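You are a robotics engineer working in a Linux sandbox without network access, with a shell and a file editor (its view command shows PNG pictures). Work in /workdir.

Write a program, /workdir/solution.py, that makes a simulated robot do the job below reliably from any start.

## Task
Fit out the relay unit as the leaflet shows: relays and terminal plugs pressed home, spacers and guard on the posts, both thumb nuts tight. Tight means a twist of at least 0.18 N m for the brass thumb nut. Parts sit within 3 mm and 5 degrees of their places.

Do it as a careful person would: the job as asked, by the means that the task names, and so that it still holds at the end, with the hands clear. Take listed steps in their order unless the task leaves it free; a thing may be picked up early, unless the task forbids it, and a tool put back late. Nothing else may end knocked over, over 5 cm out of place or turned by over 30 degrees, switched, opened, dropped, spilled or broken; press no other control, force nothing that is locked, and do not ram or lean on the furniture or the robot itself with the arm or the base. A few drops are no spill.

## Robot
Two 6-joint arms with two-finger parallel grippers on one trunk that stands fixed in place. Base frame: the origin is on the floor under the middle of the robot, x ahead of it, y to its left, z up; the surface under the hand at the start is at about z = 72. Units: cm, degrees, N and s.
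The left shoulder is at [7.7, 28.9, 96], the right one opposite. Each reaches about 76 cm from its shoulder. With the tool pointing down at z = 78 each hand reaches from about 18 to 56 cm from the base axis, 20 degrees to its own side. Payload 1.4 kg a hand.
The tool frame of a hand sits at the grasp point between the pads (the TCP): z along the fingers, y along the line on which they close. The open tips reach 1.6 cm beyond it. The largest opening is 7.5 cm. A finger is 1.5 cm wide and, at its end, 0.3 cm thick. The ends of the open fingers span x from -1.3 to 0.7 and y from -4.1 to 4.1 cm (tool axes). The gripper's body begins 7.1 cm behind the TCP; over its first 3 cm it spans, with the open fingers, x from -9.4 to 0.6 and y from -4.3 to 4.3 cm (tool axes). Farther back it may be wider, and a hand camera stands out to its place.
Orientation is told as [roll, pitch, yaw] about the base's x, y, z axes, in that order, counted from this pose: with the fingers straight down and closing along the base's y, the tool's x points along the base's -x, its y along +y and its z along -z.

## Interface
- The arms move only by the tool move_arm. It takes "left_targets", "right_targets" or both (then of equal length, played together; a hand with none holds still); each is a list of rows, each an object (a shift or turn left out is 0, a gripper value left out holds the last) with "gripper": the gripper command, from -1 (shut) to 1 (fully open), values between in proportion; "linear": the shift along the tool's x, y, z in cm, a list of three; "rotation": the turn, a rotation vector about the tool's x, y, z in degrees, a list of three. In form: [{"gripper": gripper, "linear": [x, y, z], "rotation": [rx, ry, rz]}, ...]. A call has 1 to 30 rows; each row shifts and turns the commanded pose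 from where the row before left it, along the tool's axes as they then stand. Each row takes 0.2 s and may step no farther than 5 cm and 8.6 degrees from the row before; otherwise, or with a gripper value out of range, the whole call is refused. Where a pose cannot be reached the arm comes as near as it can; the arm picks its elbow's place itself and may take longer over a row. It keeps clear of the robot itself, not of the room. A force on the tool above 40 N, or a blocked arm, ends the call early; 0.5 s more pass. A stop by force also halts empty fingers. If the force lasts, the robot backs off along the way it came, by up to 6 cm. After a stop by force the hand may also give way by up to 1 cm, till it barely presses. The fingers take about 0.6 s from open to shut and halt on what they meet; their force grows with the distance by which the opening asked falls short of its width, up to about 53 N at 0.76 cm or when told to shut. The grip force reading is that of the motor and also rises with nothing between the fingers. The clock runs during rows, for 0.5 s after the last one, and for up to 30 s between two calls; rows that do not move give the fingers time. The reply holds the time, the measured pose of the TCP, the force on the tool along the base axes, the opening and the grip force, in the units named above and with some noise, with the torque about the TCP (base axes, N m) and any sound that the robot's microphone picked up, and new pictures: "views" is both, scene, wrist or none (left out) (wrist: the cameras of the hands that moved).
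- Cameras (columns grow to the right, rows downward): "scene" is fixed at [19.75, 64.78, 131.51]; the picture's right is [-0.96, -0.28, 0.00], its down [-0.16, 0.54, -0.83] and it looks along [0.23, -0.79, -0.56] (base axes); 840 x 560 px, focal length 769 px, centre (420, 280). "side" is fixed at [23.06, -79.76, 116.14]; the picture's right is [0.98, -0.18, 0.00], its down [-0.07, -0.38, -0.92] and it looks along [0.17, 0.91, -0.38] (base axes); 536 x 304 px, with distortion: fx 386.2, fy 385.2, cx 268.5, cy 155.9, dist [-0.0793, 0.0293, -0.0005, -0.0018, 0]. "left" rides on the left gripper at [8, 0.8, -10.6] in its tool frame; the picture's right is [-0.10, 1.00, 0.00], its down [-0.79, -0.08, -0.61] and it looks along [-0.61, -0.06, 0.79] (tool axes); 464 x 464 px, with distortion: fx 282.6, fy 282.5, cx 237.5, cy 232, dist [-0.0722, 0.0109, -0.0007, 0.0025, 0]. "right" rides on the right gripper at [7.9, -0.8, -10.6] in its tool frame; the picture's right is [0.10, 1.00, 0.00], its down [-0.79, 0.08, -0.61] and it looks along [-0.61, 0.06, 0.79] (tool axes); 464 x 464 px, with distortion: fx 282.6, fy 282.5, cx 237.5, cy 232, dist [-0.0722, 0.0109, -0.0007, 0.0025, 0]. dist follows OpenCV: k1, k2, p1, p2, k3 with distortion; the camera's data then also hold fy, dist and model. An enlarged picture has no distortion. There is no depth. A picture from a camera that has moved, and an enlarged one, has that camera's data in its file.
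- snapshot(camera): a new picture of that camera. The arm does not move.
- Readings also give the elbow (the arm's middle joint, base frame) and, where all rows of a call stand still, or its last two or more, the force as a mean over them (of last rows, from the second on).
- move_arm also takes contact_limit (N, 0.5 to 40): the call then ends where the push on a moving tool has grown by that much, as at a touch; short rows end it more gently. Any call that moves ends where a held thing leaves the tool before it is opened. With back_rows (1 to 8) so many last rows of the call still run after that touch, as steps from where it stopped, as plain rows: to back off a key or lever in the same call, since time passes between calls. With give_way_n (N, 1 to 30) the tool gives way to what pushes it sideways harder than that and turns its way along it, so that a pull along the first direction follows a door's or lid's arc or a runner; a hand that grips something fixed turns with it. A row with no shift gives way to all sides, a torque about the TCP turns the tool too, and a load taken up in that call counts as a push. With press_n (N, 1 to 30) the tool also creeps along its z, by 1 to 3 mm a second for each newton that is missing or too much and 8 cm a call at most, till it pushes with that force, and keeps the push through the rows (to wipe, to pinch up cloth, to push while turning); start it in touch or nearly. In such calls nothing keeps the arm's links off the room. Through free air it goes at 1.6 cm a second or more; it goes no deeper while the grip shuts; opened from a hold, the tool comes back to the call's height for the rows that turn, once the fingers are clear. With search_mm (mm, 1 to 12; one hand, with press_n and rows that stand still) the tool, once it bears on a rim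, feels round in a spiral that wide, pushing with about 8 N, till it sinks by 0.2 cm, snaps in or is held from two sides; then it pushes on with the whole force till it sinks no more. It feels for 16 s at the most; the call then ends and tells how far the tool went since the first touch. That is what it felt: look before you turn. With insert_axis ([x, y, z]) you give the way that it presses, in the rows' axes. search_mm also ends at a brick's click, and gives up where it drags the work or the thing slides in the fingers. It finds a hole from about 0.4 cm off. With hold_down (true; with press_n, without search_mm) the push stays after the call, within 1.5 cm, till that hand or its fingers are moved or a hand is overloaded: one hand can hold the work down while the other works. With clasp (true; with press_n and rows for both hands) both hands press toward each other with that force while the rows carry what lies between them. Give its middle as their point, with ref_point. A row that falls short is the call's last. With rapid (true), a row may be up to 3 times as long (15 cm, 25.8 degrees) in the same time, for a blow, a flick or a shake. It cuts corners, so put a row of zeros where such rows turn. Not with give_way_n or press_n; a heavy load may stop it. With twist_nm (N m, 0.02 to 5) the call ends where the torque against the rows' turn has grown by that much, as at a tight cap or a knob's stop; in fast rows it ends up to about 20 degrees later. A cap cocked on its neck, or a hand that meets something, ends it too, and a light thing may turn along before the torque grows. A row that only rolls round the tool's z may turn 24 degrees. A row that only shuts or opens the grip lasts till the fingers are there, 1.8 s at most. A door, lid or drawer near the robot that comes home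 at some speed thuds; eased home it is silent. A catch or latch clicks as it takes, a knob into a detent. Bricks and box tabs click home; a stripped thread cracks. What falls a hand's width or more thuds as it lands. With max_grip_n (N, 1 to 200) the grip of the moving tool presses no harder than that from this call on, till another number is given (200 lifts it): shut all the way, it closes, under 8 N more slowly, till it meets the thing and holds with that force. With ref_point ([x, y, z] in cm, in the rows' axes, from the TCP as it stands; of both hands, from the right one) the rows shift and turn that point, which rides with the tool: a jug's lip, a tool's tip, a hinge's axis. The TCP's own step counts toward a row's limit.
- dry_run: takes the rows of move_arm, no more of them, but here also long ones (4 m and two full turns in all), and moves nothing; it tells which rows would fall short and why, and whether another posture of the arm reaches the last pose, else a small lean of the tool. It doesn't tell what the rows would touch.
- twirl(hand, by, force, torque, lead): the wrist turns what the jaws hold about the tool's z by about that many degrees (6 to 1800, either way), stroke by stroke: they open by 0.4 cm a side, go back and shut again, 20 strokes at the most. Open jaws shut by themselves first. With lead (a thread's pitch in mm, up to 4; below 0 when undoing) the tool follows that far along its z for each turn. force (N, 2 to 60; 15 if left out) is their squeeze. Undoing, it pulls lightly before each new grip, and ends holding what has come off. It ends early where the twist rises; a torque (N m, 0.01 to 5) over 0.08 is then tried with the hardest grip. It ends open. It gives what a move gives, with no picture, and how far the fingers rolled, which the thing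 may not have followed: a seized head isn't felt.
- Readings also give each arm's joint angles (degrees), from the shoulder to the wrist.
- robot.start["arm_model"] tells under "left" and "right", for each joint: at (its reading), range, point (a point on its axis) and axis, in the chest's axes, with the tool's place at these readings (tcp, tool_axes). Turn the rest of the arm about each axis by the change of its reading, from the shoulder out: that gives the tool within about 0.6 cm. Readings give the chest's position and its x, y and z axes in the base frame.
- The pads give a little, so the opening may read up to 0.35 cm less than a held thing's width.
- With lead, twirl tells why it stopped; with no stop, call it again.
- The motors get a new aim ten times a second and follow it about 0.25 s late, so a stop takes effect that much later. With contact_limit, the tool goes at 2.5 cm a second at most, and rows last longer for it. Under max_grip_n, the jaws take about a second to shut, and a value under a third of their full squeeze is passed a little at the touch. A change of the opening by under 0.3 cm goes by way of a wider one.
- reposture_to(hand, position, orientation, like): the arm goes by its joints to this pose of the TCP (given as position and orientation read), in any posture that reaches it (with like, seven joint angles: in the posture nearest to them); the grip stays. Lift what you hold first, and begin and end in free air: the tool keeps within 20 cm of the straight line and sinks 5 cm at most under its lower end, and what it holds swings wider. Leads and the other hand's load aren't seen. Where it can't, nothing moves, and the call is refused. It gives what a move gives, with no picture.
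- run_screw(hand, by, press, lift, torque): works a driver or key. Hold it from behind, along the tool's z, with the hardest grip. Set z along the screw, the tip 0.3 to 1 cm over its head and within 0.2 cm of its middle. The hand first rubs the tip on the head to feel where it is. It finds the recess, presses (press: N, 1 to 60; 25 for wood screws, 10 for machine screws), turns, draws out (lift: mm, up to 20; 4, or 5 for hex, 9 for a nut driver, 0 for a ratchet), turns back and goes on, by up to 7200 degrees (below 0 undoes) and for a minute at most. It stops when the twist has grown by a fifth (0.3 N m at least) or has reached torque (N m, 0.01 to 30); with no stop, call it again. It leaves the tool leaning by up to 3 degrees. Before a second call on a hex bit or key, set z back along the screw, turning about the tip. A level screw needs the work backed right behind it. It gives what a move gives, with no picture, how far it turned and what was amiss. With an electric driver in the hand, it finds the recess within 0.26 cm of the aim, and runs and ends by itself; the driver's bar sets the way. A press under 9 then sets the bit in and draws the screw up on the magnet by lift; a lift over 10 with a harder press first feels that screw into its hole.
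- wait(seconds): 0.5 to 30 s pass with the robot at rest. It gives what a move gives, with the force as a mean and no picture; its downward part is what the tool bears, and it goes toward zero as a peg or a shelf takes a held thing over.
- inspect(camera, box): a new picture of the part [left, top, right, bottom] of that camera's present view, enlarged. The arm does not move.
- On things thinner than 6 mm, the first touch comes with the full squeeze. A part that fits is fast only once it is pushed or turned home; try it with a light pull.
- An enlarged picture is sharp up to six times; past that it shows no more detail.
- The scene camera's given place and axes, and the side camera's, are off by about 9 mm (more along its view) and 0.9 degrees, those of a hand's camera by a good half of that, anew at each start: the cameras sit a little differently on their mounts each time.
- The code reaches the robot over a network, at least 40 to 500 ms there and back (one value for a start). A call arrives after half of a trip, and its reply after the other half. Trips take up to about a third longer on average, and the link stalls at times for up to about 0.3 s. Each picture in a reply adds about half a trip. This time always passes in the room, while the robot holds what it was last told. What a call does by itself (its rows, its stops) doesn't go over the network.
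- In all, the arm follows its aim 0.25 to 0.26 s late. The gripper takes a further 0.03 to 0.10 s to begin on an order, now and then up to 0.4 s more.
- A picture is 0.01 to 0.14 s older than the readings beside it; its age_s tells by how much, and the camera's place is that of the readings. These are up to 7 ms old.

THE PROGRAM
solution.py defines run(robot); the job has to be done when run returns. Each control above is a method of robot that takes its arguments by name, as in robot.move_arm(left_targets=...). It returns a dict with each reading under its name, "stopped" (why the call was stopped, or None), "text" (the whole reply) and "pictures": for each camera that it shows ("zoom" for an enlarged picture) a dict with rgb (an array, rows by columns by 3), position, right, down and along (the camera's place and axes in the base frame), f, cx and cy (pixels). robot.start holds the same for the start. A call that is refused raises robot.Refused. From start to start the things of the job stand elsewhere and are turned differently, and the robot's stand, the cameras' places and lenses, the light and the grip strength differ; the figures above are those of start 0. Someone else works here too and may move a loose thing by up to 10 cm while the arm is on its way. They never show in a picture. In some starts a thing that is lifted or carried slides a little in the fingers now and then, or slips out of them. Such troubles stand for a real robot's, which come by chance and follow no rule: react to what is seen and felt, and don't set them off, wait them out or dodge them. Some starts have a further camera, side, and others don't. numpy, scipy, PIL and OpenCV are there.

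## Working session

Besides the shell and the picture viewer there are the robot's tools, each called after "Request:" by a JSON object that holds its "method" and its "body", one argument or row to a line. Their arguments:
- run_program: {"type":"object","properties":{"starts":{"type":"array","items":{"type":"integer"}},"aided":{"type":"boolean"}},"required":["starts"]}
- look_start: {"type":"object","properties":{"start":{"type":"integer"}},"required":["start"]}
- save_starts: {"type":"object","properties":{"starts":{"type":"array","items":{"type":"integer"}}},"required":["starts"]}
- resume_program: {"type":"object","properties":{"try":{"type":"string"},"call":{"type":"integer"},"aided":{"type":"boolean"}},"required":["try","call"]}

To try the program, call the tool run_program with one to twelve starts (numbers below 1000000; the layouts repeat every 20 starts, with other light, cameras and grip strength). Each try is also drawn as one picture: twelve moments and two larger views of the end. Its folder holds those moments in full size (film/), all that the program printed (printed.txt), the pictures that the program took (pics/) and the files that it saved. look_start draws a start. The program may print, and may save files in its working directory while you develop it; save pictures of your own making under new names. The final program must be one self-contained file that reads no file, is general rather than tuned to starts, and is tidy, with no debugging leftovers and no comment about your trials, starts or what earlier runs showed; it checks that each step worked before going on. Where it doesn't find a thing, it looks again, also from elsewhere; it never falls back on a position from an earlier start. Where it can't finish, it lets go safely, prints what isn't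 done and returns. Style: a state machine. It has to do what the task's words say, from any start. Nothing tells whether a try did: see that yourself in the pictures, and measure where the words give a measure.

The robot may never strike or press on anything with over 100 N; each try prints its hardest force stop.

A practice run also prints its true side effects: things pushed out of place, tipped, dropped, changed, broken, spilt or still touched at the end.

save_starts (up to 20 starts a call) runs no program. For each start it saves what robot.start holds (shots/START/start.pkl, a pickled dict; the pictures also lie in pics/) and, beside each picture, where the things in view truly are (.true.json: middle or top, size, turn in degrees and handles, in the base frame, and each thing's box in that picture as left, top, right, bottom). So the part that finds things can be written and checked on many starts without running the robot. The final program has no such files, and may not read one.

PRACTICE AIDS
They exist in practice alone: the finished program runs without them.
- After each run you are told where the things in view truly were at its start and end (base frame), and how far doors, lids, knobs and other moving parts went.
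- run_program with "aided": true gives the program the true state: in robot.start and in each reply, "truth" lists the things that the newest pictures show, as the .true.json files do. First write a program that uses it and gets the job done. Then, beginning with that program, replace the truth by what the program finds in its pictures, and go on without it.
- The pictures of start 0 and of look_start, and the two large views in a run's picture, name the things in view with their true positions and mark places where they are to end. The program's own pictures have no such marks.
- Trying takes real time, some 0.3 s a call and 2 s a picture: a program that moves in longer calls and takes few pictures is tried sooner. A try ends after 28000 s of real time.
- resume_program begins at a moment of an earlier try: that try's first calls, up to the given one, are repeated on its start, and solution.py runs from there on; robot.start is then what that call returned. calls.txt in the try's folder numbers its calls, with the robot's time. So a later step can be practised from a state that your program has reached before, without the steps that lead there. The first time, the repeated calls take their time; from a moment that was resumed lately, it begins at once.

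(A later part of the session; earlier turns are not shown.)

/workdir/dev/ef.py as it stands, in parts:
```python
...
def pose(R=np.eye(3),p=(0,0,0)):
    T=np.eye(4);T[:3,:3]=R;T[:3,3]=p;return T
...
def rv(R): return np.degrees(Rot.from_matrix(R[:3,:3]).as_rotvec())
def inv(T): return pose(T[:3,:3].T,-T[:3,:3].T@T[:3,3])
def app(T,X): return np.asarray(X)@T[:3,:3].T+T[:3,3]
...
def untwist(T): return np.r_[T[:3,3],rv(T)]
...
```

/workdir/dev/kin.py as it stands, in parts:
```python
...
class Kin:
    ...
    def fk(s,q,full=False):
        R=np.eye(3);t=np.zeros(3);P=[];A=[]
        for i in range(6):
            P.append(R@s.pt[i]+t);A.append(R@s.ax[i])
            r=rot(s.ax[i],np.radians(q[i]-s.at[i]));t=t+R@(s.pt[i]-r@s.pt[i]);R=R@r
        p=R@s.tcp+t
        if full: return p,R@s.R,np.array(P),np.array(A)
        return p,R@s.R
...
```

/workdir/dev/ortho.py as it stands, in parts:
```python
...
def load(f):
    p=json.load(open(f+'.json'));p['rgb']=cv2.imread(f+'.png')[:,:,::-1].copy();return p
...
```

View /workdir/view/a.png

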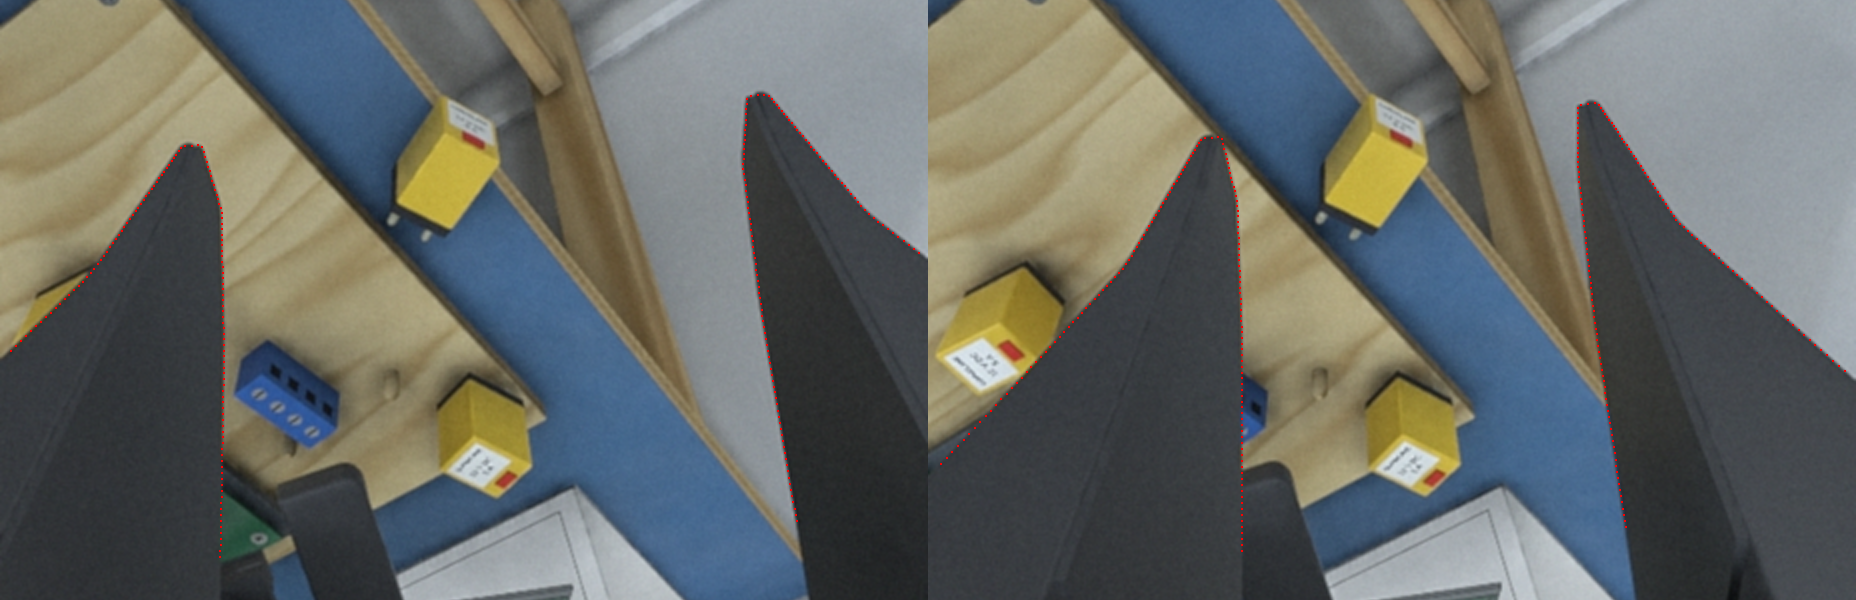

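```bash
cd /workdir/dev; cat > cal3b.py <<'E'
from ef import *
from kin import Kin
st=pickle.load(open('../shots/19/start.pkl','rb'));out=pickle.load(open('arm19.pkl','rb'))
for side in('right','left'):
 K=Kin(st,side);O=[o for o in out if o['side']==side]
 C=inv(O[0]['tool'])@O[0]['Tr']
 print('fk-tool',np.std([untwist(inv(pose(*K.fk(o['q'])[::-1]))@o['tool']) for o in O],0),'fk-cam',np.std([untwist(inv(pose(*K.fk(o['q'])[::-1]))@o['Tr']) for o in O],0))
 for src in('cam','tool'):
  for name in ('offs+sag+base','sag+base+lash','sag+base+flex','sag+base+flex+lash'):
    A=[];y=[];prev=O[0]['q']
    for o in O:
        Tr=o['Tr'] if src=='cam' else o['tool']@C
        p,R,P,Ax=K.fk(o['q'],True);c=o['tool'][:3,3]
        E=o['Tt']@inv(Tr);y.append(np.r_[app(E,c)-c,rv(E)])
        J=np.r_[np.cross(Ax,c-P).T*np.pi/180,Ax.T]
        Rc=Tr[:3,:3];Jc=np.c_[np.r_[Rc,np.zeros((3,3))],np.r_[np.cross(Rc.T,c-Tr[:3,3]).T*np.pi/180,Rc]]
        coms=[P[0],(P[1]+P[2])/2,(P[2]+P[3])/2,P[4],P[5],p+R@[-3,0,-9]];ms=[0,1.5,1,0.45,0.4,0.7]
        tau=np.array([sum(np.cross(coms[k]-P[i],[0,0,-9.81*ms[k]])@Ax[i] for k in range(i,6))/100 for i in range(6)])
        B=[J*2,Jc*[.5,.5,.5,.6,.6,.6]]
        if 'sag' in name: B.append((J*tau)[:,1:]*1)
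        if 'base' in name: B.append(np.c_[np.r_[np.eye(3),np.zeros((3,3))]*.3,np.r_[np.cross(np.eye(3),c-P[0]).T*np.pi/180,np.eye(3)]*.5])
        if 'lash' in name: B.append(J*np.sign(o['q']-prev)*.3)
        if 'flex' in name: B+=[J*np.sin(np.radians(o['q']))*.5,J*np.cos(np.radians(o['q']))*.5]
        prev=o['q'];A.append(np.concatenate(B,1))
    w=np.tile([30,30,30,10,10,10],len(O));A=np.concatenate(A)*w[:,None];y=np.concatenate(y)*w
    x=np.linalg.solve(A.T@A+np.eye(A.shape[1]),A.T@y);r=((y-A@x)/w).reshape(-1,6)
    print(side,src,name,r.std(0));
    if src=='tool':print('   ',x.round(2))
E
python3 cal3b.py
```

```text
fk-tool [0.025 0.023 0.024 0.046 0.054 0.053] fk-cam [0.055 0.079 0.03  0.057 0.052 0.056]
right cam offs+sag+base [0.069 0.061 0.039 0.099 0.179 0.121]
right cam sag+base+lash [0.054 0.04  0.032 0.092 0.173 0.087]
right cam sag+base+flex [0.064 0.059 0.034 0.103 0.173 0.091]
right cam sag+base+flex+lash [0.051 0.04  0.027 0.092 0.167 0.072]
right tool offs+sag+base [0.07  0.065 0.042 0.097 0.196 0.123]
    [-0.06 -0.26  0.74  0.79 -0.15 -0.44  0.05 -0.63 -0.5  -0.81 -0.17 -0.23  0.09 -0.12  0.43  1.61  0.69  3.34  0.73 -1.41  0.55 -2.33 -0.01]
right tool sag+base+lash [0.056 0.042 0.038 0.092 0.187 0.096]
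    [-0.13 -0.14  0.51  0.77 -0.17 -0.49  0.   -0.45 -0.69 -0.85 -0.07 -0.27  0.08 -0.08  0.4   1.05  0.55  2.8   0.82 -1.37  0.26 -2.01 -0.03 -0.37 -0.03  0.13  0.13 -0.33 -0.1 ]
right tool sag+base+flex [0.064 0.063 0.039 0.098 0.188 0.094]
    [-0.46  0.55  0.88  0.08 -0.31 -0.44  0.03 -0.29 -0.85 -0.9  -0.16 -0.21  0.01 -0.18  0.73  0.96 -0.14  2.94  0.57 -1.12  0.44 -2.05 -0.11  0.06 -0.56 -0.23  1.88  0.76 -0.03  2.07 -0.67  0.24  0.65
  0.73 -0.13]
right tool sag+base+flex+lash [0.052 0.043 0.034 0.087 0.179 0.078]
    [-0.59  0.51  0.7   0.06 -0.28 -0.49 -0.01 -0.28 -0.87 -0.9  -0.09 -0.26  0.02 -0.12  0.66  0.7   0.14  2.6   0.73 -1.06  0.24 -1.81 -0.15 -0.35 -0.    0.16  0.16 -0.32 -0.2   0.74 -0.48 -0.44  1.92
  0.54  0.03  1.96 -0.74  0.14  0.93  0.4  -0.08]
fk-tool [0.026 0.019 0.029 0.039 0.038 0.055] fk-cam [0.047 0.036 0.025 0.058 0.071 0.049]
left cam offs+sag+base [0.045 0.057 0.022 0.073 0.083 0.088]
left cam sag+base+lash [0.031 0.034 0.02  0.059 0.085 0.084]
left cam sag+base+flex [0.042 0.055 0.022 0.067 0.086 0.088]
left cam sag+base+flex+lash [0.027 0.031 0.019 0.06  0.082 0.057]
left tool offs+sag+base [0.055 0.065 0.02  0.092 0.097 0.126]
    [ 0.09 -0.   -0.04 -0.71  0.87  0.89  0.37  0.34  0.69 -0.66  0.57  0.11  0.04  0.11  0.41  0.57  0.26 -1.09 -0.63 -0.23  0.28 -1.57 -0.02]
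left tool sag+base+lash [0.041 0.037 0.021 0.071 0.098 0.106]
    [ 0.11  0.29 -0.26 -0.77  0.87  0.87  0.36  0.68  0.41 -0.7   0.59  0.08  0.01  0.16  0.19  0.35 -0.22 -1.39 -0.35 -0.24  0.44 -1.35 -0.03 -0.38 -0.1  -0.08 -0.07 -0.27 -0.18]
left tool sag+base+flex [0.051 0.063 0.02  0.082 0.101 0.119]
    [ 0.15  0.04 -0.02 -0.75  0.69  0.94  0.36  0.55  0.49 -0.73  0.58  0.1   0.04  0.03  0.3   0.11 -0.05 -1.19 -0.52 -0.53  0.42 -1.52 -0.04 -0.71 -0.14  0.51  0.14  0.64 -0.17  0.24  0.19  0.29  0.34
  0.65 -0.27]
left tool sag+base+flex+lash [0.036 0.033 0.02  0.074 0.095 0.072]
    [ 0.16 -0.08 -0.01 -0.78  0.65  0.89  0.35  0.41  0.68 -0.73  0.59  0.04  0.04 -0.    0.33  0.01 -0.06 -1.27 -0.48 -0.12  0.56 -1.34 -0.04 -0.49 -0.01  0.08  0.01 -0.29 -0.16  0.88  0.03  0.8   0.3
  0.82 -0.09 -1.    0.17  0.18  0.24  0.19 -0.18]
```

```bash
cd /workdir; ls; ls dev runs view | head -150; cat solution.py | head -80
```

```text
dev
pics
runs
shots
solution.py
start0
view
dev:
__pycache__
a.txt
arm19.pkl
b.txt
brd.py
cal1.py
cal2.py
cal3.py
cal3b.py
cal4.py
cal5.py
col1.py
ef.py
kin.py
mf.py
mont.py
mp.py
mu.py
ortho.py
rb.py
unit.pkl

runs:
002_start0
003_start0
004_start19
005_start10
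005_start7

view:
a.png
b.png
blue.png
green.png
guard.png
nut.png
orange.png
relay.png
spacer.png
import sys; sys.path.insert(0,'/workdir/dev')
from rb import *
from kin import Kin
def run(robot):
    log=[];A=Arm(robot,'right',log);L=Arm(robot,'left',log)
    TR=robot.start['truth']
    U=np.array([t['centre'] for t in TR if t['name']=='relay unit'][0]);U[2]=74
    rng=np.random.default_rng(1)
    for arm,oth,sg in((A,L,-1),(L,A,1)):
        oth.go(oth.cp*[1,1,0]+[0,0,96],[0,0,0])
        oth.go([28,-sg*38,96],[0,0,0])
        K=Kin(robot.start,arm.side)
        arm.go([U[0]-11,U[1]+sg*6,84],toolR(sg*-70,-12),still=1)
        for g in(1,0.3,-0.4,-1):
            arm.call([{'gripper':g}]+[{}]*4);print(arm.w)
            arm.pic();log[-1]['what']='finger';arm.pic([110,130,360,380]);log[-1]['what']='finger'
        arm.call([{'gripper':1}]+[{}]*2)
        for t in TR:
          c0=np.array(t['centre'])
          if 'unit' in t['name'] or (c0[1]-U[1])*sg<0: continue
          poses=[]
          for it in range(3000):
            yaw=rng.uniform(-170,170);lean=rng.uniform(-15,40);R=toolR(yaw,lean,rng.uniform(-20,20))
            z=rng.uniform(82,86)
            d=R@np.array([-0.45,0,0.89])+np.r_[rng.normal(0,0.15,2),0]
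            c=np.array([0,0,z])+R@[8,0,-10.6];c[:2]=c0[:2]-d[:2]/d[2]*(c0[2]-c[2])
            p=c-R@[8,0,-10.6];l=(c0-c)@R;l/=np.linalg.norm(l)
            if np.linalg.norm(c-c0)>30 or l[0]<-0.55 or l[0]>-0.1 or abs(l[1])>0.25: continue
            if any(abs((yaw-o[0]+180)%360-180)<35 for o in poses): continue
            pts=p+np.array([[-9.4,4.5,-7],[-9.4,-4.5,-7],[0,4,1.6],[0,-4,1.6],[10,0,-9.6],[-9,0,-20]])@R.T
            if (pts[:,0]>U[0]+7+(pts[:,2]-72)*0.45).any() or pts[:,2].min()<81.5 or pts[:,0].min()<19: continue
            q,e=K.ik(p,R)
            if e or q[2]<30 or q[3]>84 or abs(q[5])>112: continue
            poses.append((yaw,p,R))
            if len(poses)>=5:break
          poses.sort(key=lambda a:a[0])
          for yaw,p,R in poses:
            w=rv(arm.cR.T@R)
            if np.linalg.norm(w)>80: arm.go((arm.cp+p)/2*[1,1,0]+[0,0,88],toolR(0,10))
            arm.go(p,R,still=1)
            f=arm.pic();log[-1]['what']=t;arm.pic(boxat(f,c0,int(283*(max(t['size'])/2+2)/np.linalg.norm(f['position']-c0))));log[-1]['what']=t
    pickle.dump(log,open('log.pkl','wb'))
```

```bash
cd /workdir/dev; cat rb.py kin.py ef.py mu.py mp.py
```

```text
import numpy as np, cv2, time, pickle
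from scipy.spatial.transform import Rotation as Rot
np.set_printoptions(precision=2,suppress=True,linewidth=200)
R0=np.diag([-1.,1,-1])
def rpy(o): return Rot.from_euler('xyz',o,degrees=True).as_matrix()@R0
def to_rpy(R): return Rot.from_matrix(R@R0).as_euler('xyz',degrees=True)
def rv(R): return np.degrees(Rot.from_matrix(R).as_rotvec())
def Rv(v): return Rot.from_rotvec(np.radians(v)).as_matrix()
class Arm:
    def __init__(s,robot,side,log):
        s.r=robot;s.side=side;s.log=log;s.take(robot.start);s.cp=s.p.copy();s.cR=s.R.copy()
    def take(s,r):
        if s.side+'_position' in r:
            s.last=r;s.p=np.array(r[s.side+'_position']);s.R=rpy(r[s.side+'_orientation']);s.q=np.array(r[s.side+'_joint angles']);s.F=np.array(r[s.side+'_ft_force']);s.w=r[s.side+'_gripper_width']
    def rows(s,p,R,step=3,ang=8,n=None):
        d=np.array(p)-s.cp;w=rv(s.cR.T@R)
        n=n or max(1,int(np.ceil(max(np.linalg.norm(d)/step,np.linalg.norm(w)/ang))))
        out=[]
        for i in range(n):
            out.append({'linear':list(map(float,s.cR.T@d/n)),'rotation':list(map(float,w/n))});s.cR=s.cR@Rv(w/n)
        s.cp=np.array(p,float);return out
    def call(s,rows,**k):
        for i in range(0,len(rows),30):
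            r=s.r.move_arm(**{s.side+'_targets':rows[i:i+30]},**k);s.take(r)
            s.log.append(dict(kind='move',side=s.side,cp=s.cp.copy(),cR=s.cR.copy(),r={a:b for a,b in r.items() if a not in('pictures','truth')}))
            if r['stopped']: print('STOP',r['stopped'])
        return r
    def go(s,p,o=None,step=3,ang=8,n=None,still=0,**k):
        R=s.cR if o is None else (rpy(o) if np.ndim(o)==1 else o)
        return s.call(s.rows(p,R,step,ang,n)+[{}]*still,**k)
    def show(s,t=''):
        print(t,'cmd',s.cp,'err',s.p-s.cp,'rot',rv(s.R@s.cR.T),'q',s.q,'F',s.F,'t',s.last['clock'])
    def pic(s,box=None,cam=None):
        cam=cam or s.side
        r=s.r.inspect(camera=cam,box=box) if box else s.r.snapshot(camera=cam)
        p=r['pictures']['zoom' if box else cam]
        s.log.append(dict(kind='pic',side=s.side,cam=cam,box=box,pic=p,r={a:b for a,b in s.last.items() if a not in('pictures','truth')},truth=r.get('truth')))
        return p
def camRt(p): return np.array([p['right'],p['down'],p['along']]),np.array(p['position'])
def proj(p,X,R=None,t=None):
    if R is None: R,t=camRt(p)
    c=(np.atleast_2d(X)-t)@R.T;x=c[:,:2]/c[:,2:]
    if 'dist' in p:
        k1,k2,p1,p2,k3=p['dist'];r2=(x**2).sum(1);g=1+k1*r2+k2*r2**2+k3*r2**3
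        x=np.c_[x[:,0]*g+2*p1*x[:,0]*x[:,1]+p2*(r2+2*x[:,0]**2),x[:,1]*g+p1*(r2+2*x[:,1]**2)+2*p2*x[:,0]*x[:,1]]
    return x*[p['f'],p.get('fy',p['f'])]+[p['cx'],p['cy']]
def toolR(yaw,lean,roll=0):
    return Rv([0,0,yaw])@Rv([roll,0,0])@Rv([0,-lean,0])@R0
def boxat(p,X,half):
    u=proj(p,X)[0];H,W=p['rgb'].shape[:2]
    u=np.clip(u,half,[W-half,H-half]);return [int(u[0]-half),int(u[1]-half),int(u[0]-half)+2*half,int(u[1]-half)+2*half]
import numpy as np
from scipy.spatial.transform import Rotation as Rot
def rot(a,t):
    K=np.array([[0,-a[2],a[1]],[a[2],0,-a[0]],[-a[1],a[0],0]]);return np.eye(3)+np.sin(t)*K+(1-np.cos(t))*K@K
class Kin:
    def __init__(s,start,side):
        m=start['arm_model'][side];k=[0,1,3,4,5,6]
        s.at=np.array(m['at'])[k];s.rng=np.array(m['range'])[k]
        c=np.array([0,0,96.])
        s.pt=np.array(m['point'])[k]+c;s.ax=np.array(m['axis'])[k];s.ax/=np.linalg.norm(s.ax,axis=1)[:,None]
        s.tcp=np.array(m['tcp'])+c;s.R=Rot.from_matrix(np.array(m['tool_axes']).T).as_matrix()
    def fk(s,q,full=False):
        R=np.eye(3);t=np.zeros(3);P=[];A=[]
        for i in range(6):
            P.append(R@s.pt[i]+t);A.append(R@s.ax[i])
            r=rot(s.ax[i],np.radians(q[i]-s.at[i]));t=t+R@(s.pt[i]-r@s.pt[i]);R=R@r
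        p=R@s.tcp+t
        if full: return p,R@s.R,np.array(P),np.array(A)
        return p,R@s.R
    def ik(s,p,R,q0=None):
        q=np.array(s.at if q0 is None else q0,float)
        for it in range(60):
            c,Rc,P,A=s.fk(q,True)
            e=np.r_[p-c,20*Rot.from_matrix(R@Rc.T).as_rotvec()]
            if np.linalg.norm(e)<0.005: return q,0
            J=np.r_[np.cross(A,c-P).T,20*A.T]
            d=np.degrees(np.linalg.solve(J.T@J+0.5*np.eye(6),J.T@e));d*=min(1,20/np.abs(d).max())
            lo=s.rng[:,0].copy();lo[2]=16
            q=np.clip(q+d,lo,s.rng[:,1])
        return q,np.linalg.norm(e)
"""first edge fitter, used for measuring the models"""
import numpy as np, cv2, pickle
from scipy.spatial import ConvexHull
from scipy.spatial.transform import Rotation as Rot
np.set_printoptions(precision=3,suppress=True,linewidth=200)
def unit(v): v=np.asarray(v,float);return v/np.linalg.norm(v,axis=-1,keepdims=True)
def pose(R=np.eye(3),p=(0,0,0)):
    T=np.eye(4);T[:3,:3]=R;T[:3,3]=p;return T
def Rv(v): return Rot.from_rotvec(np.radians(v)).as_matrix()
def rv(R): return np.degrees(Rot.from_matrix(R[:3,:3]).as_rotvec())
def inv(T): return pose(T[:3,:3].T,-T[:3,:3].T@T[:3,3])
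def app(T,X): return np.asarray(X)@T[:3,:3].T+T[:3,3]
def twist(x): return pose(Rv(x[3:]),x[:3])
def untwist(T): return np.r_[T[:3,3],rv(T)]
class View:
    def __init__(s,p):
        s.rgb=p['rgb'];s.im=np.sqrt(p['rgb'].astype(np.float32)+8)*16
        s.f=np.array([p['f'],p.get('fy',p['f'])]);s.c=np.array([p['cx'],p['cy']])-0.5;s.dist=p.get('dist')
        s.T=pose(Rot.from_matrix(np.array([p['right'],p['down'],p['along']]).T).as_matrix(),p['position'])
    def proj(s,X):
        x=X[...,:2]/np.maximum(X[...,2:],0.1)
        if s.dist is not None:
            k1,k2,p1,p2,k3=s.dist;r2=np.minimum((x**2).sum(-1),2.5);g=1+k1*r2+k2*r2**2+k3*r2**3;a,b=x[...,0],x[...,1]
            x=np.stack([a*g+2*p1*a*b+p2*(r2+2*a*a),b*g+p1*(r2+2*b*b)+2*p2*a*b],-1)
        return x*s.f+s.c
class Shape:
    """edges: a,b,n1,n2,smooth,tag. Topology is fixed so that parameters can be varied."""
    def __init__(s): s.E=[];s.solids=[]
    def edge(s,a,b,n1,n2,smooth,tag): s.E.append((np.array(a,float),np.array(b,float),np.array(n1,float),np.array(n2,float),smooth,tag))
    def loft(s,rings,tag,smooth=False,soft_rings=(),skip_rings=(),solid=True):
        rings=[np.array(r,float) for r in rings];n=len(rings[0]);c=np.concatenate(rings).mean(0)
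        def nrm(P):
            v=unit(np.cross(P[2]-P[0],P[-1]-P[1]));return v if v@(np.mean(P,0)-c)>0 else -v
        side=[[nrm([A[i],A[(i+1)%n],B[(i+1)%n],B[i]]) for i in range(n)] for A,B in zip(rings,rings[1:])]
        cap=[nrm(r[[0,n//4,n//2,3*n//4]]) if n>3 else nrm(r[[0,1,2,0]]) for r in (rings[0],rings[-1])]
        L=[[cap[0]]*n]+side+[[cap[1]]*n]
        for k,r in enumerate(rings):
            for i in range(n):
                if k not in skip_rings: s.edge(r[i],r[(i+1)%n],L[k][i],L[k+1][i],k in soft_rings,tag)
                if k+1<len(rings): s.edge(r[i],rings[k+1][i],side[k][i-1],side[k][i],smooth,tag)
        if solid:
            pl=[np.r_[cap[0],-cap[0]@rings[0][0]],np.r_[cap[1],-cap[1]@rings[-1][0]]]+[np.r_[side[k][i],-side[k][i]@rings[k][i]] for k in range(len(side)) for i in range(n)]
            s.solids.append(np.array(pl))
    def decal(s,P,n,tag):
        P=np.array(P,float)
        for i in range(len(P)): s.edge(P[i],P[(i+1)%len(P)],n,n,False,tag)
    def done(s,step=0.15,counts=None):
        if counts is None: counts=[max(1,int(round(np.linalg.norm(e[1]-e[0])/step))) for e in s.E]
        s.counts=counts;idx=np.repeat(np.arange(len(s.E)),counts);u=np.concatenate([(np.arange(c)+.5)/c for c in counts])[:,None]
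        A,B,N1,N2=[np.array([e[k] for e in s.E])[idx] for k in range(4)]
        s.P=A+(B-A)*u;s.D=unit(B-A);s.N1=N1;s.N2=N2;s.smooth=np.array([e[4] for e in s.E])[idx];s.tag=np.array([e[5] for e in s.E])[idx];s.eid=idx;return s
def rect(x0,x1,y0,y1,z): return np.array([(x0,y0,z),(x1,y0,z),(x1,y1,z),(x0,y1,z)],float)
def circ(x,y,z,r,n=16,ph=0): a=np.arange(n)*2*np.pi/n+ph;return np.c_[x+r*np.cos(a),y+r*np.sin(a),np.full(n,z)]
def rrect(hx,hy,r,z,k=4):
    out=[]
    for q,(sx,sy) in enumerate(((1,1),(-1,1),(-1,-1),(1,-1))):
        for a in np.linspace(0,np.pi/2,k)+q*np.pi/2: out.append((sx*(hx-r)+r*np.cos(a),sy*(hy-r)+r*np.sin(a),z))
    return np.array(out)
def hidden(P,eye,solids):
    h=np.zeros(len(P),bool)
    for pl in solids:
        a=P@pl[:,:3].T+pl[:,3]+0.012;b=pl[:,:3]@eye+pl[:,3]+0.012
        with np.errstate(all='ignore'): t=a/(a-b)
        lo=np.where(a>0,np.where(b<=0,t,2),0).max(1);hi=np.where((a<=0)&(b>0),t,1).min(1);h|=lo<hi
    return h
def visible(S,v,M,mask=None):
    eye=inv(M)[:3,3];d=unit(eye-S.P);a=(d*S.N1).sum(1);b=(d*S.N2).sum(1)
    ok=np.where(S.smooth,a*b<0,(np.maximum(a,b)>0.12)&((np.minimum(abs(a),abs(b))>0.06)|(np.minimum(a,b)<0)))
    X=app(M,S.P);u=v.proj(X);H,W=v.rgb.shape[:2]
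    if hasattr(v,'only'): ok&=S.tag==v.only
    ok&=(X[:,2]>2)&(u>4).all(1)&(u[:,0]<W-5)&(u[:,1]<H-5);i=np.flatnonzero(ok)
    if mask is not None: i=i[~mask[u[i,1].astype(int),u[i,0].astype(int)]]
    return i[~hidden(S.P[i],eye,S.solids)]
def measure(S,v,M,i,L):
    u=v.proj(app(M,S.P[i]));t=unit(v.proj(app(M,S.P[i]+0.01*S.D[i]))-u);n=np.c_[-t[:,1],t[:,0]]
    d=np.arange(-L-2,L+2.01,0.5)
    pr=0
    for k in(-1.2,0,1.2):
        g=(u[:,None]+k*t[:,None]+d[None,:,None]*n[:,None]).astype(np.float32);pr=pr+cv2.remap(v.im,g[...,0],g[...,1],cv2.INTER_LINEAR,borderMode=cv2.BORDER_REPLICATE)/3
    G=np.linalg.norm(pr[:,4:]+pr[:,3:-1]-pr[:,1:-3]-pr[:,:-4],axis=2)/3;d=d[2:-2]
    pk=(G[:,1:-1]>=G[:,:-2])&(G[:,1:-1]>G[:,2:])
    sc=np.minimum(G[:,1:-1],14+0.15*G[:,1:-1])*pk*np.exp(-0.5*(d[1:-1]/(0.7*L))**2);k=sc.argmax(1)+1;r=np.arange(len(k))
    a,b,c=G[r,k-1],G[r,k],G[r,k+1];off=d[k]+0.5*np.clip(0.5*(a-c)/np.minimum(a-2*b+c,-1e-6),-1,1)
    w=np.clip((b-2.5)/10,0,1)*(sc.max(1)>0)
    return u+n*off[:,None],n,w
def jac(S,v,M,i,n):
    u=v.proj(app(M,S.P[i]));J=np.empty((len(i),6))
    for k in range(6):
        e=np.zeros(6);e[k]=1e-3;J[:,k]=((v.proj(app(M@twist(e),S.P[i]))-u)*n).sum(1)/1e-3
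    return u,J
def fit(S,views,M,Ls=(16,10,6,4,3,3),masks=None,prior=None):
    """M: object in the camera frame, shared by the views"""
    M0=M.copy()
    for L in Ls:
        D=[]
        for k,v in enumerate(views):
            i=visible(S,v,M,masks[k] if masks else None)
            if len(i)>5: D.append((v,i)+measure(S,v,M,i,L))
        if not D: return M,0,0,D
        for it in range(4):
            Js=[];rs=[];ws=[]
            for v,i,z,n,w in D:
                u,J=jac(S,v,M,i,n);Js.append(J);rs.append(((z-u)*n).sum(1));ws.append(w)
            J=np.concatenate(Js);r=np.concatenate(rs);w0=np.concatenate(ws);w=w0/(1+(r/(L/(3+it)))**2)**2
            H=J.T@(J*w[:,None])+np.eye(6)*1e-2;g=J.T@(w*r)
            if prior is not None:
                W=np.diag(1/np.array(prior,float)**2)*4;H+=W;g-=W@untwist(inv(M0)@M)
            M=M@twist(np.linalg.solve(H,g))
    return M,float(((abs(r)<1)*w0).mean()),float(np.sqrt((w*r*r).sum()/max(w.sum(),1e-9))),D
def draw(S,v,M,k=2,mask=None,im=None,col=(0,0,255)):
    if im is None: im=cv2.resize(v.rgb[:,:,::-1],None,fx=k,fy=k,interpolation=cv2.INTER_CUBIC)
    i=visible(S,v,M,mask)
    for u in (v.proj(app(M,S.P[i]))+0.5)*k: cv2.rectangle(im,(int(u[0]),int(u[1])),(int(u[0])+(k>1),int(u[1])+(k>1)),col,-1)
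    return im
def bundle(make,par,free,groups,iters=4,L=3,step=0.15,fixed_pose=False):
    """groups: list of [views, M, masks]; refines the named parameters and the poses"""
    for _ in range(iters):
        S=make(par).done(step);dS=[make({**par,k:par[k]+1e-3}).done(counts=S.counts) for k in free]
        A=np.eye(len(free))*1e-1;b=np.zeros(len(free));tot=[]
        for g in groups:
            M,q,rms,D=fit(S,g[0],g[1],(L+1,L),g[2]);g[1]=M;tot.append((q,rms))
            Js=[];Ks=[];rs=[];ws=[]
            for v,i,z,n,w in D:
                u,J=jac(S,v,M,i,n);Js.append(J);rs.append(((z-u)*n).sum(1));ws.append(w)
                Ks.append(np.array([((v.proj(app(M,d.P[i]))-u)*n).sum(1)/1e-3 for d in dS]).T)
            J,K,r,w=map(np.concatenate,(Js,Ks,rs,ws));w=w/(1+(r/(L/3))**2)**2
            JW=J.T*w;Hi=np.linalg.inv(JW@J+1e-2*np.eye(6));B=JW@K;A+=(K.T*w)@K-B.T@Hi@B;b+=(K.T*w)@r-B.T@Hi@(JW@r)
        d=np.linalg.solve(A,b);sd=np.sqrt(np.diag(np.linalg.inv(A)))
        par={**par,**{k:par[k]+x for k,x in zip(free,d)}}
        print('support, rms',np.mean(tot,0))
    print('  '.join(f'{k}={par[k]:.3f}({s:.3f})' for k,s in zip(free,sd)));return par
from ef import *
UP=dict(px=4.8,py=8,pt=0.16,sx=1.8,sy=3.7,shx=1.35,shy=1.05,sh=1.0,h1x=1.0,h1y=0.65,h2x=2.6,h2y=0.35,hr=0.14,ax=-2.89,ahx=0.96,oy=5.01,ohy=1.26,gy=0.53,ghy=1.68,by=-4.59,bhy=2.14,
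 cx=4.1,cy=7.3,cr=0.35,cz=0.03,tx=1.8,ty=6.8,tr=0.26,th=6.55,plx=5.3,ply=8.5,plz=-0.5,plb=-1.1,pinr=0.11,pinh=0.7,pitch=0.88,pinx=-2.89)
def make_unit(p):
    g=type('g',(),p);S=Shape();up=(0,0,1)
    S.loft([rect(-g.px,g.px,-g.py,g.py,z) for z in(-g.pt,0)],'pcb',skip_rings=(0,))
    S.loft([rect(-g.plx,g.plx,-g.ply,g.ply,z) for z in(g.plb,g.plz)],'plate')
    for y in(-g.sy,0,g.sy):
        S.loft([rect(g.sx-g.shx,g.sx+g.shx,y-g.shy,y+g.shy,z) for z in(0,g.sh)],'socket')
        for a,b in((g.h1x,g.h1y),(g.h1x,-g.h1y),(g.h2x,g.h2y),(g.h2x,-g.h2y)): S.decal(circ(a,y+b,g.sh,g.hr,8),up,'hole')
    for y,h,n in((g.oy,g.ohy,2),(g.gy,g.ghy,3),(g.by,g.bhy,4)):
        S.decal(rect(g.ax-g.ahx,g.ax+g.ahx,y-h,y+h,0),up,'pad')
        for k in range(n): S.loft([circ(g.pinx,y+(k-(n-1)/2)*g.pitch,z,g.pinr,12) for z in(0.1,g.pinh)],'pin',True,skip_rings=(0,1))
    for a in(-1,1):
        for b in(-1,1): S.decal(circ(a*g.cx,b*g.cy,g.cz,g.cr,16),up,'screw')
        S.loft([circ(g.tx,a*g.ty,z,g.tr,24) for z in(0,g.th)],'post',True,skip_rings=(0,1))
    return S
def finger_mask(v):
    d=(cv2.blur(v.rgb.max(2),(5,5))<75).astype(np.uint8);d=cv2.morphologyEx(d,cv2.MORPH_OPEN,np.ones((7,7),np.uint8))
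    n,lab=cv2.connectedComponents(d);m=np.isin(lab,[k for k in np.unique(np.r_[lab[-1],lab[-40]]) if k])
    return cv2.dilate(m.astype(np.uint8),np.ones((9,9),np.uint8))>0
from ef import *
RP=dict(hx=1.35,hy=1.05,bh=0.3,H=3.4,r=0.1,bx=1.35,by=1.05,pl=0.7,pr=0.11,lx0=-0.6,lx1=1.2,ly=0.85,fx0=-1.2,fx1=-0.75,fy=0.4,fh=0.08)
def make_relay(p):
    g=type('g',(),p);S=Shape();up=(0,0,1)
    S.loft([rect(-g.bx,g.bx,-g.by,g.by,z) for z in(0,g.bh)],'base')
    rings=[rrect(g.hx,g.hy,g.r,g.bh)]+[rrect(g.hx-g.r*(1-np.cos(a)),g.hy-g.r*(1-np.cos(a)),g.r*max(np.cos(a),0.05),g.H-g.r*(1-np.sin(a))) for a in np.radians([0,30,60,90])]
    S.loft(rings,'case',True,soft_rings=(1,2,3,4),skip_rings=(0,))
    S.decal(rect(g.lx0,g.lx1,-g.ly,g.ly,g.H),up,'label')
    S.loft([rect(g.fx0,g.fx1,-g.fy,g.fy,z) for z in(g.H,g.H+g.fh)],'flag',soft_rings=(1,),smooth=True)
    for x,y in((-.8,.65),(-.8,-.65),(.8,.35),(.8,-.35)):
        S.loft([circ(x,y,0,g.pr,12),circ(x,y,-g.pl+0.1,g.pr,12),circ(x,y,-g.pl,g.pr*.4,12)],'pin',True,soft_rings=(1,2),skip_rings=(0,))
    return S
PP=dict(hx=0.75,e=0.15,H=2.0,sr=0.29,sz=0.02,sx=0,w=0.25,z0=0.6,z1=1.1,hr=0.14,hx0=0.0)
def make_plug(p,n):
    g=type('g',(),p);S=Shape();hy=n*0.44+g.e
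    S.loft([rect(-g.hx,g.hx,-hy,hy,z) for z in(0,g.H)],'body')
    for y in (np.arange(n)-(n-1)/2)*0.88:
        S.decal(circ(g.sx,y,g.H+g.sz,g.sr),(0,0,1),'screw');S.decal(circ(g.hx0,y,0,g.hr,8),(0,0,-1),'hole')
        S.decal([(-g.hx,y-g.w,g.z0),(-g.hx,y+g.w,g.z0),(-g.hx,y+g.w,g.z1),(-g.hx,y-g.w,g.z1)],(-1,0,0),'entry')
    return S
NP=dict(R=1.3,H=1.3,r=0.31)
def make_nut(p):
    g=type('g',(),p);S=Shape();S.loft([circ(0,0,z,g.R,12) for z in(0,g.H)],'body',True)
    S.decal(circ(0,0,g.H,g.r),(0,0,1),'hole');S.decal(circ(0,0,0,g.r),(0,0,-1),'hole');return S
SP=dict(R=0.7,H=4.9,r=0.35)
def make_spacer(p):
    g=type('g',(),p);S=Shape();S.loft([circ(0,0,z,g.R,24) for z in(0,g.H)],'body',True)
    S.decal(circ(0,0,g.H,g.r),(0,0,1),'hole');S.decal(circ(0,0,0,g.r),(0,0,-1),'hole');return S
GP=dict(hx=1.9,hy=8,t=0.3,r=0.36,ty=6.8,bx=1.9,by=5.7,bz=-0.8)
def make_guard(p):
    g=type('g',(),p);S=Shape();S.loft([rect(-g.hx,g.hx,-g.hy,g.hy,z) for z in(0,g.t)],'plate')
    for y in(-g.ty,g.ty):S.decal(circ(0,y,g.t,g.r),(0,0,1),'hole')
    return S
```

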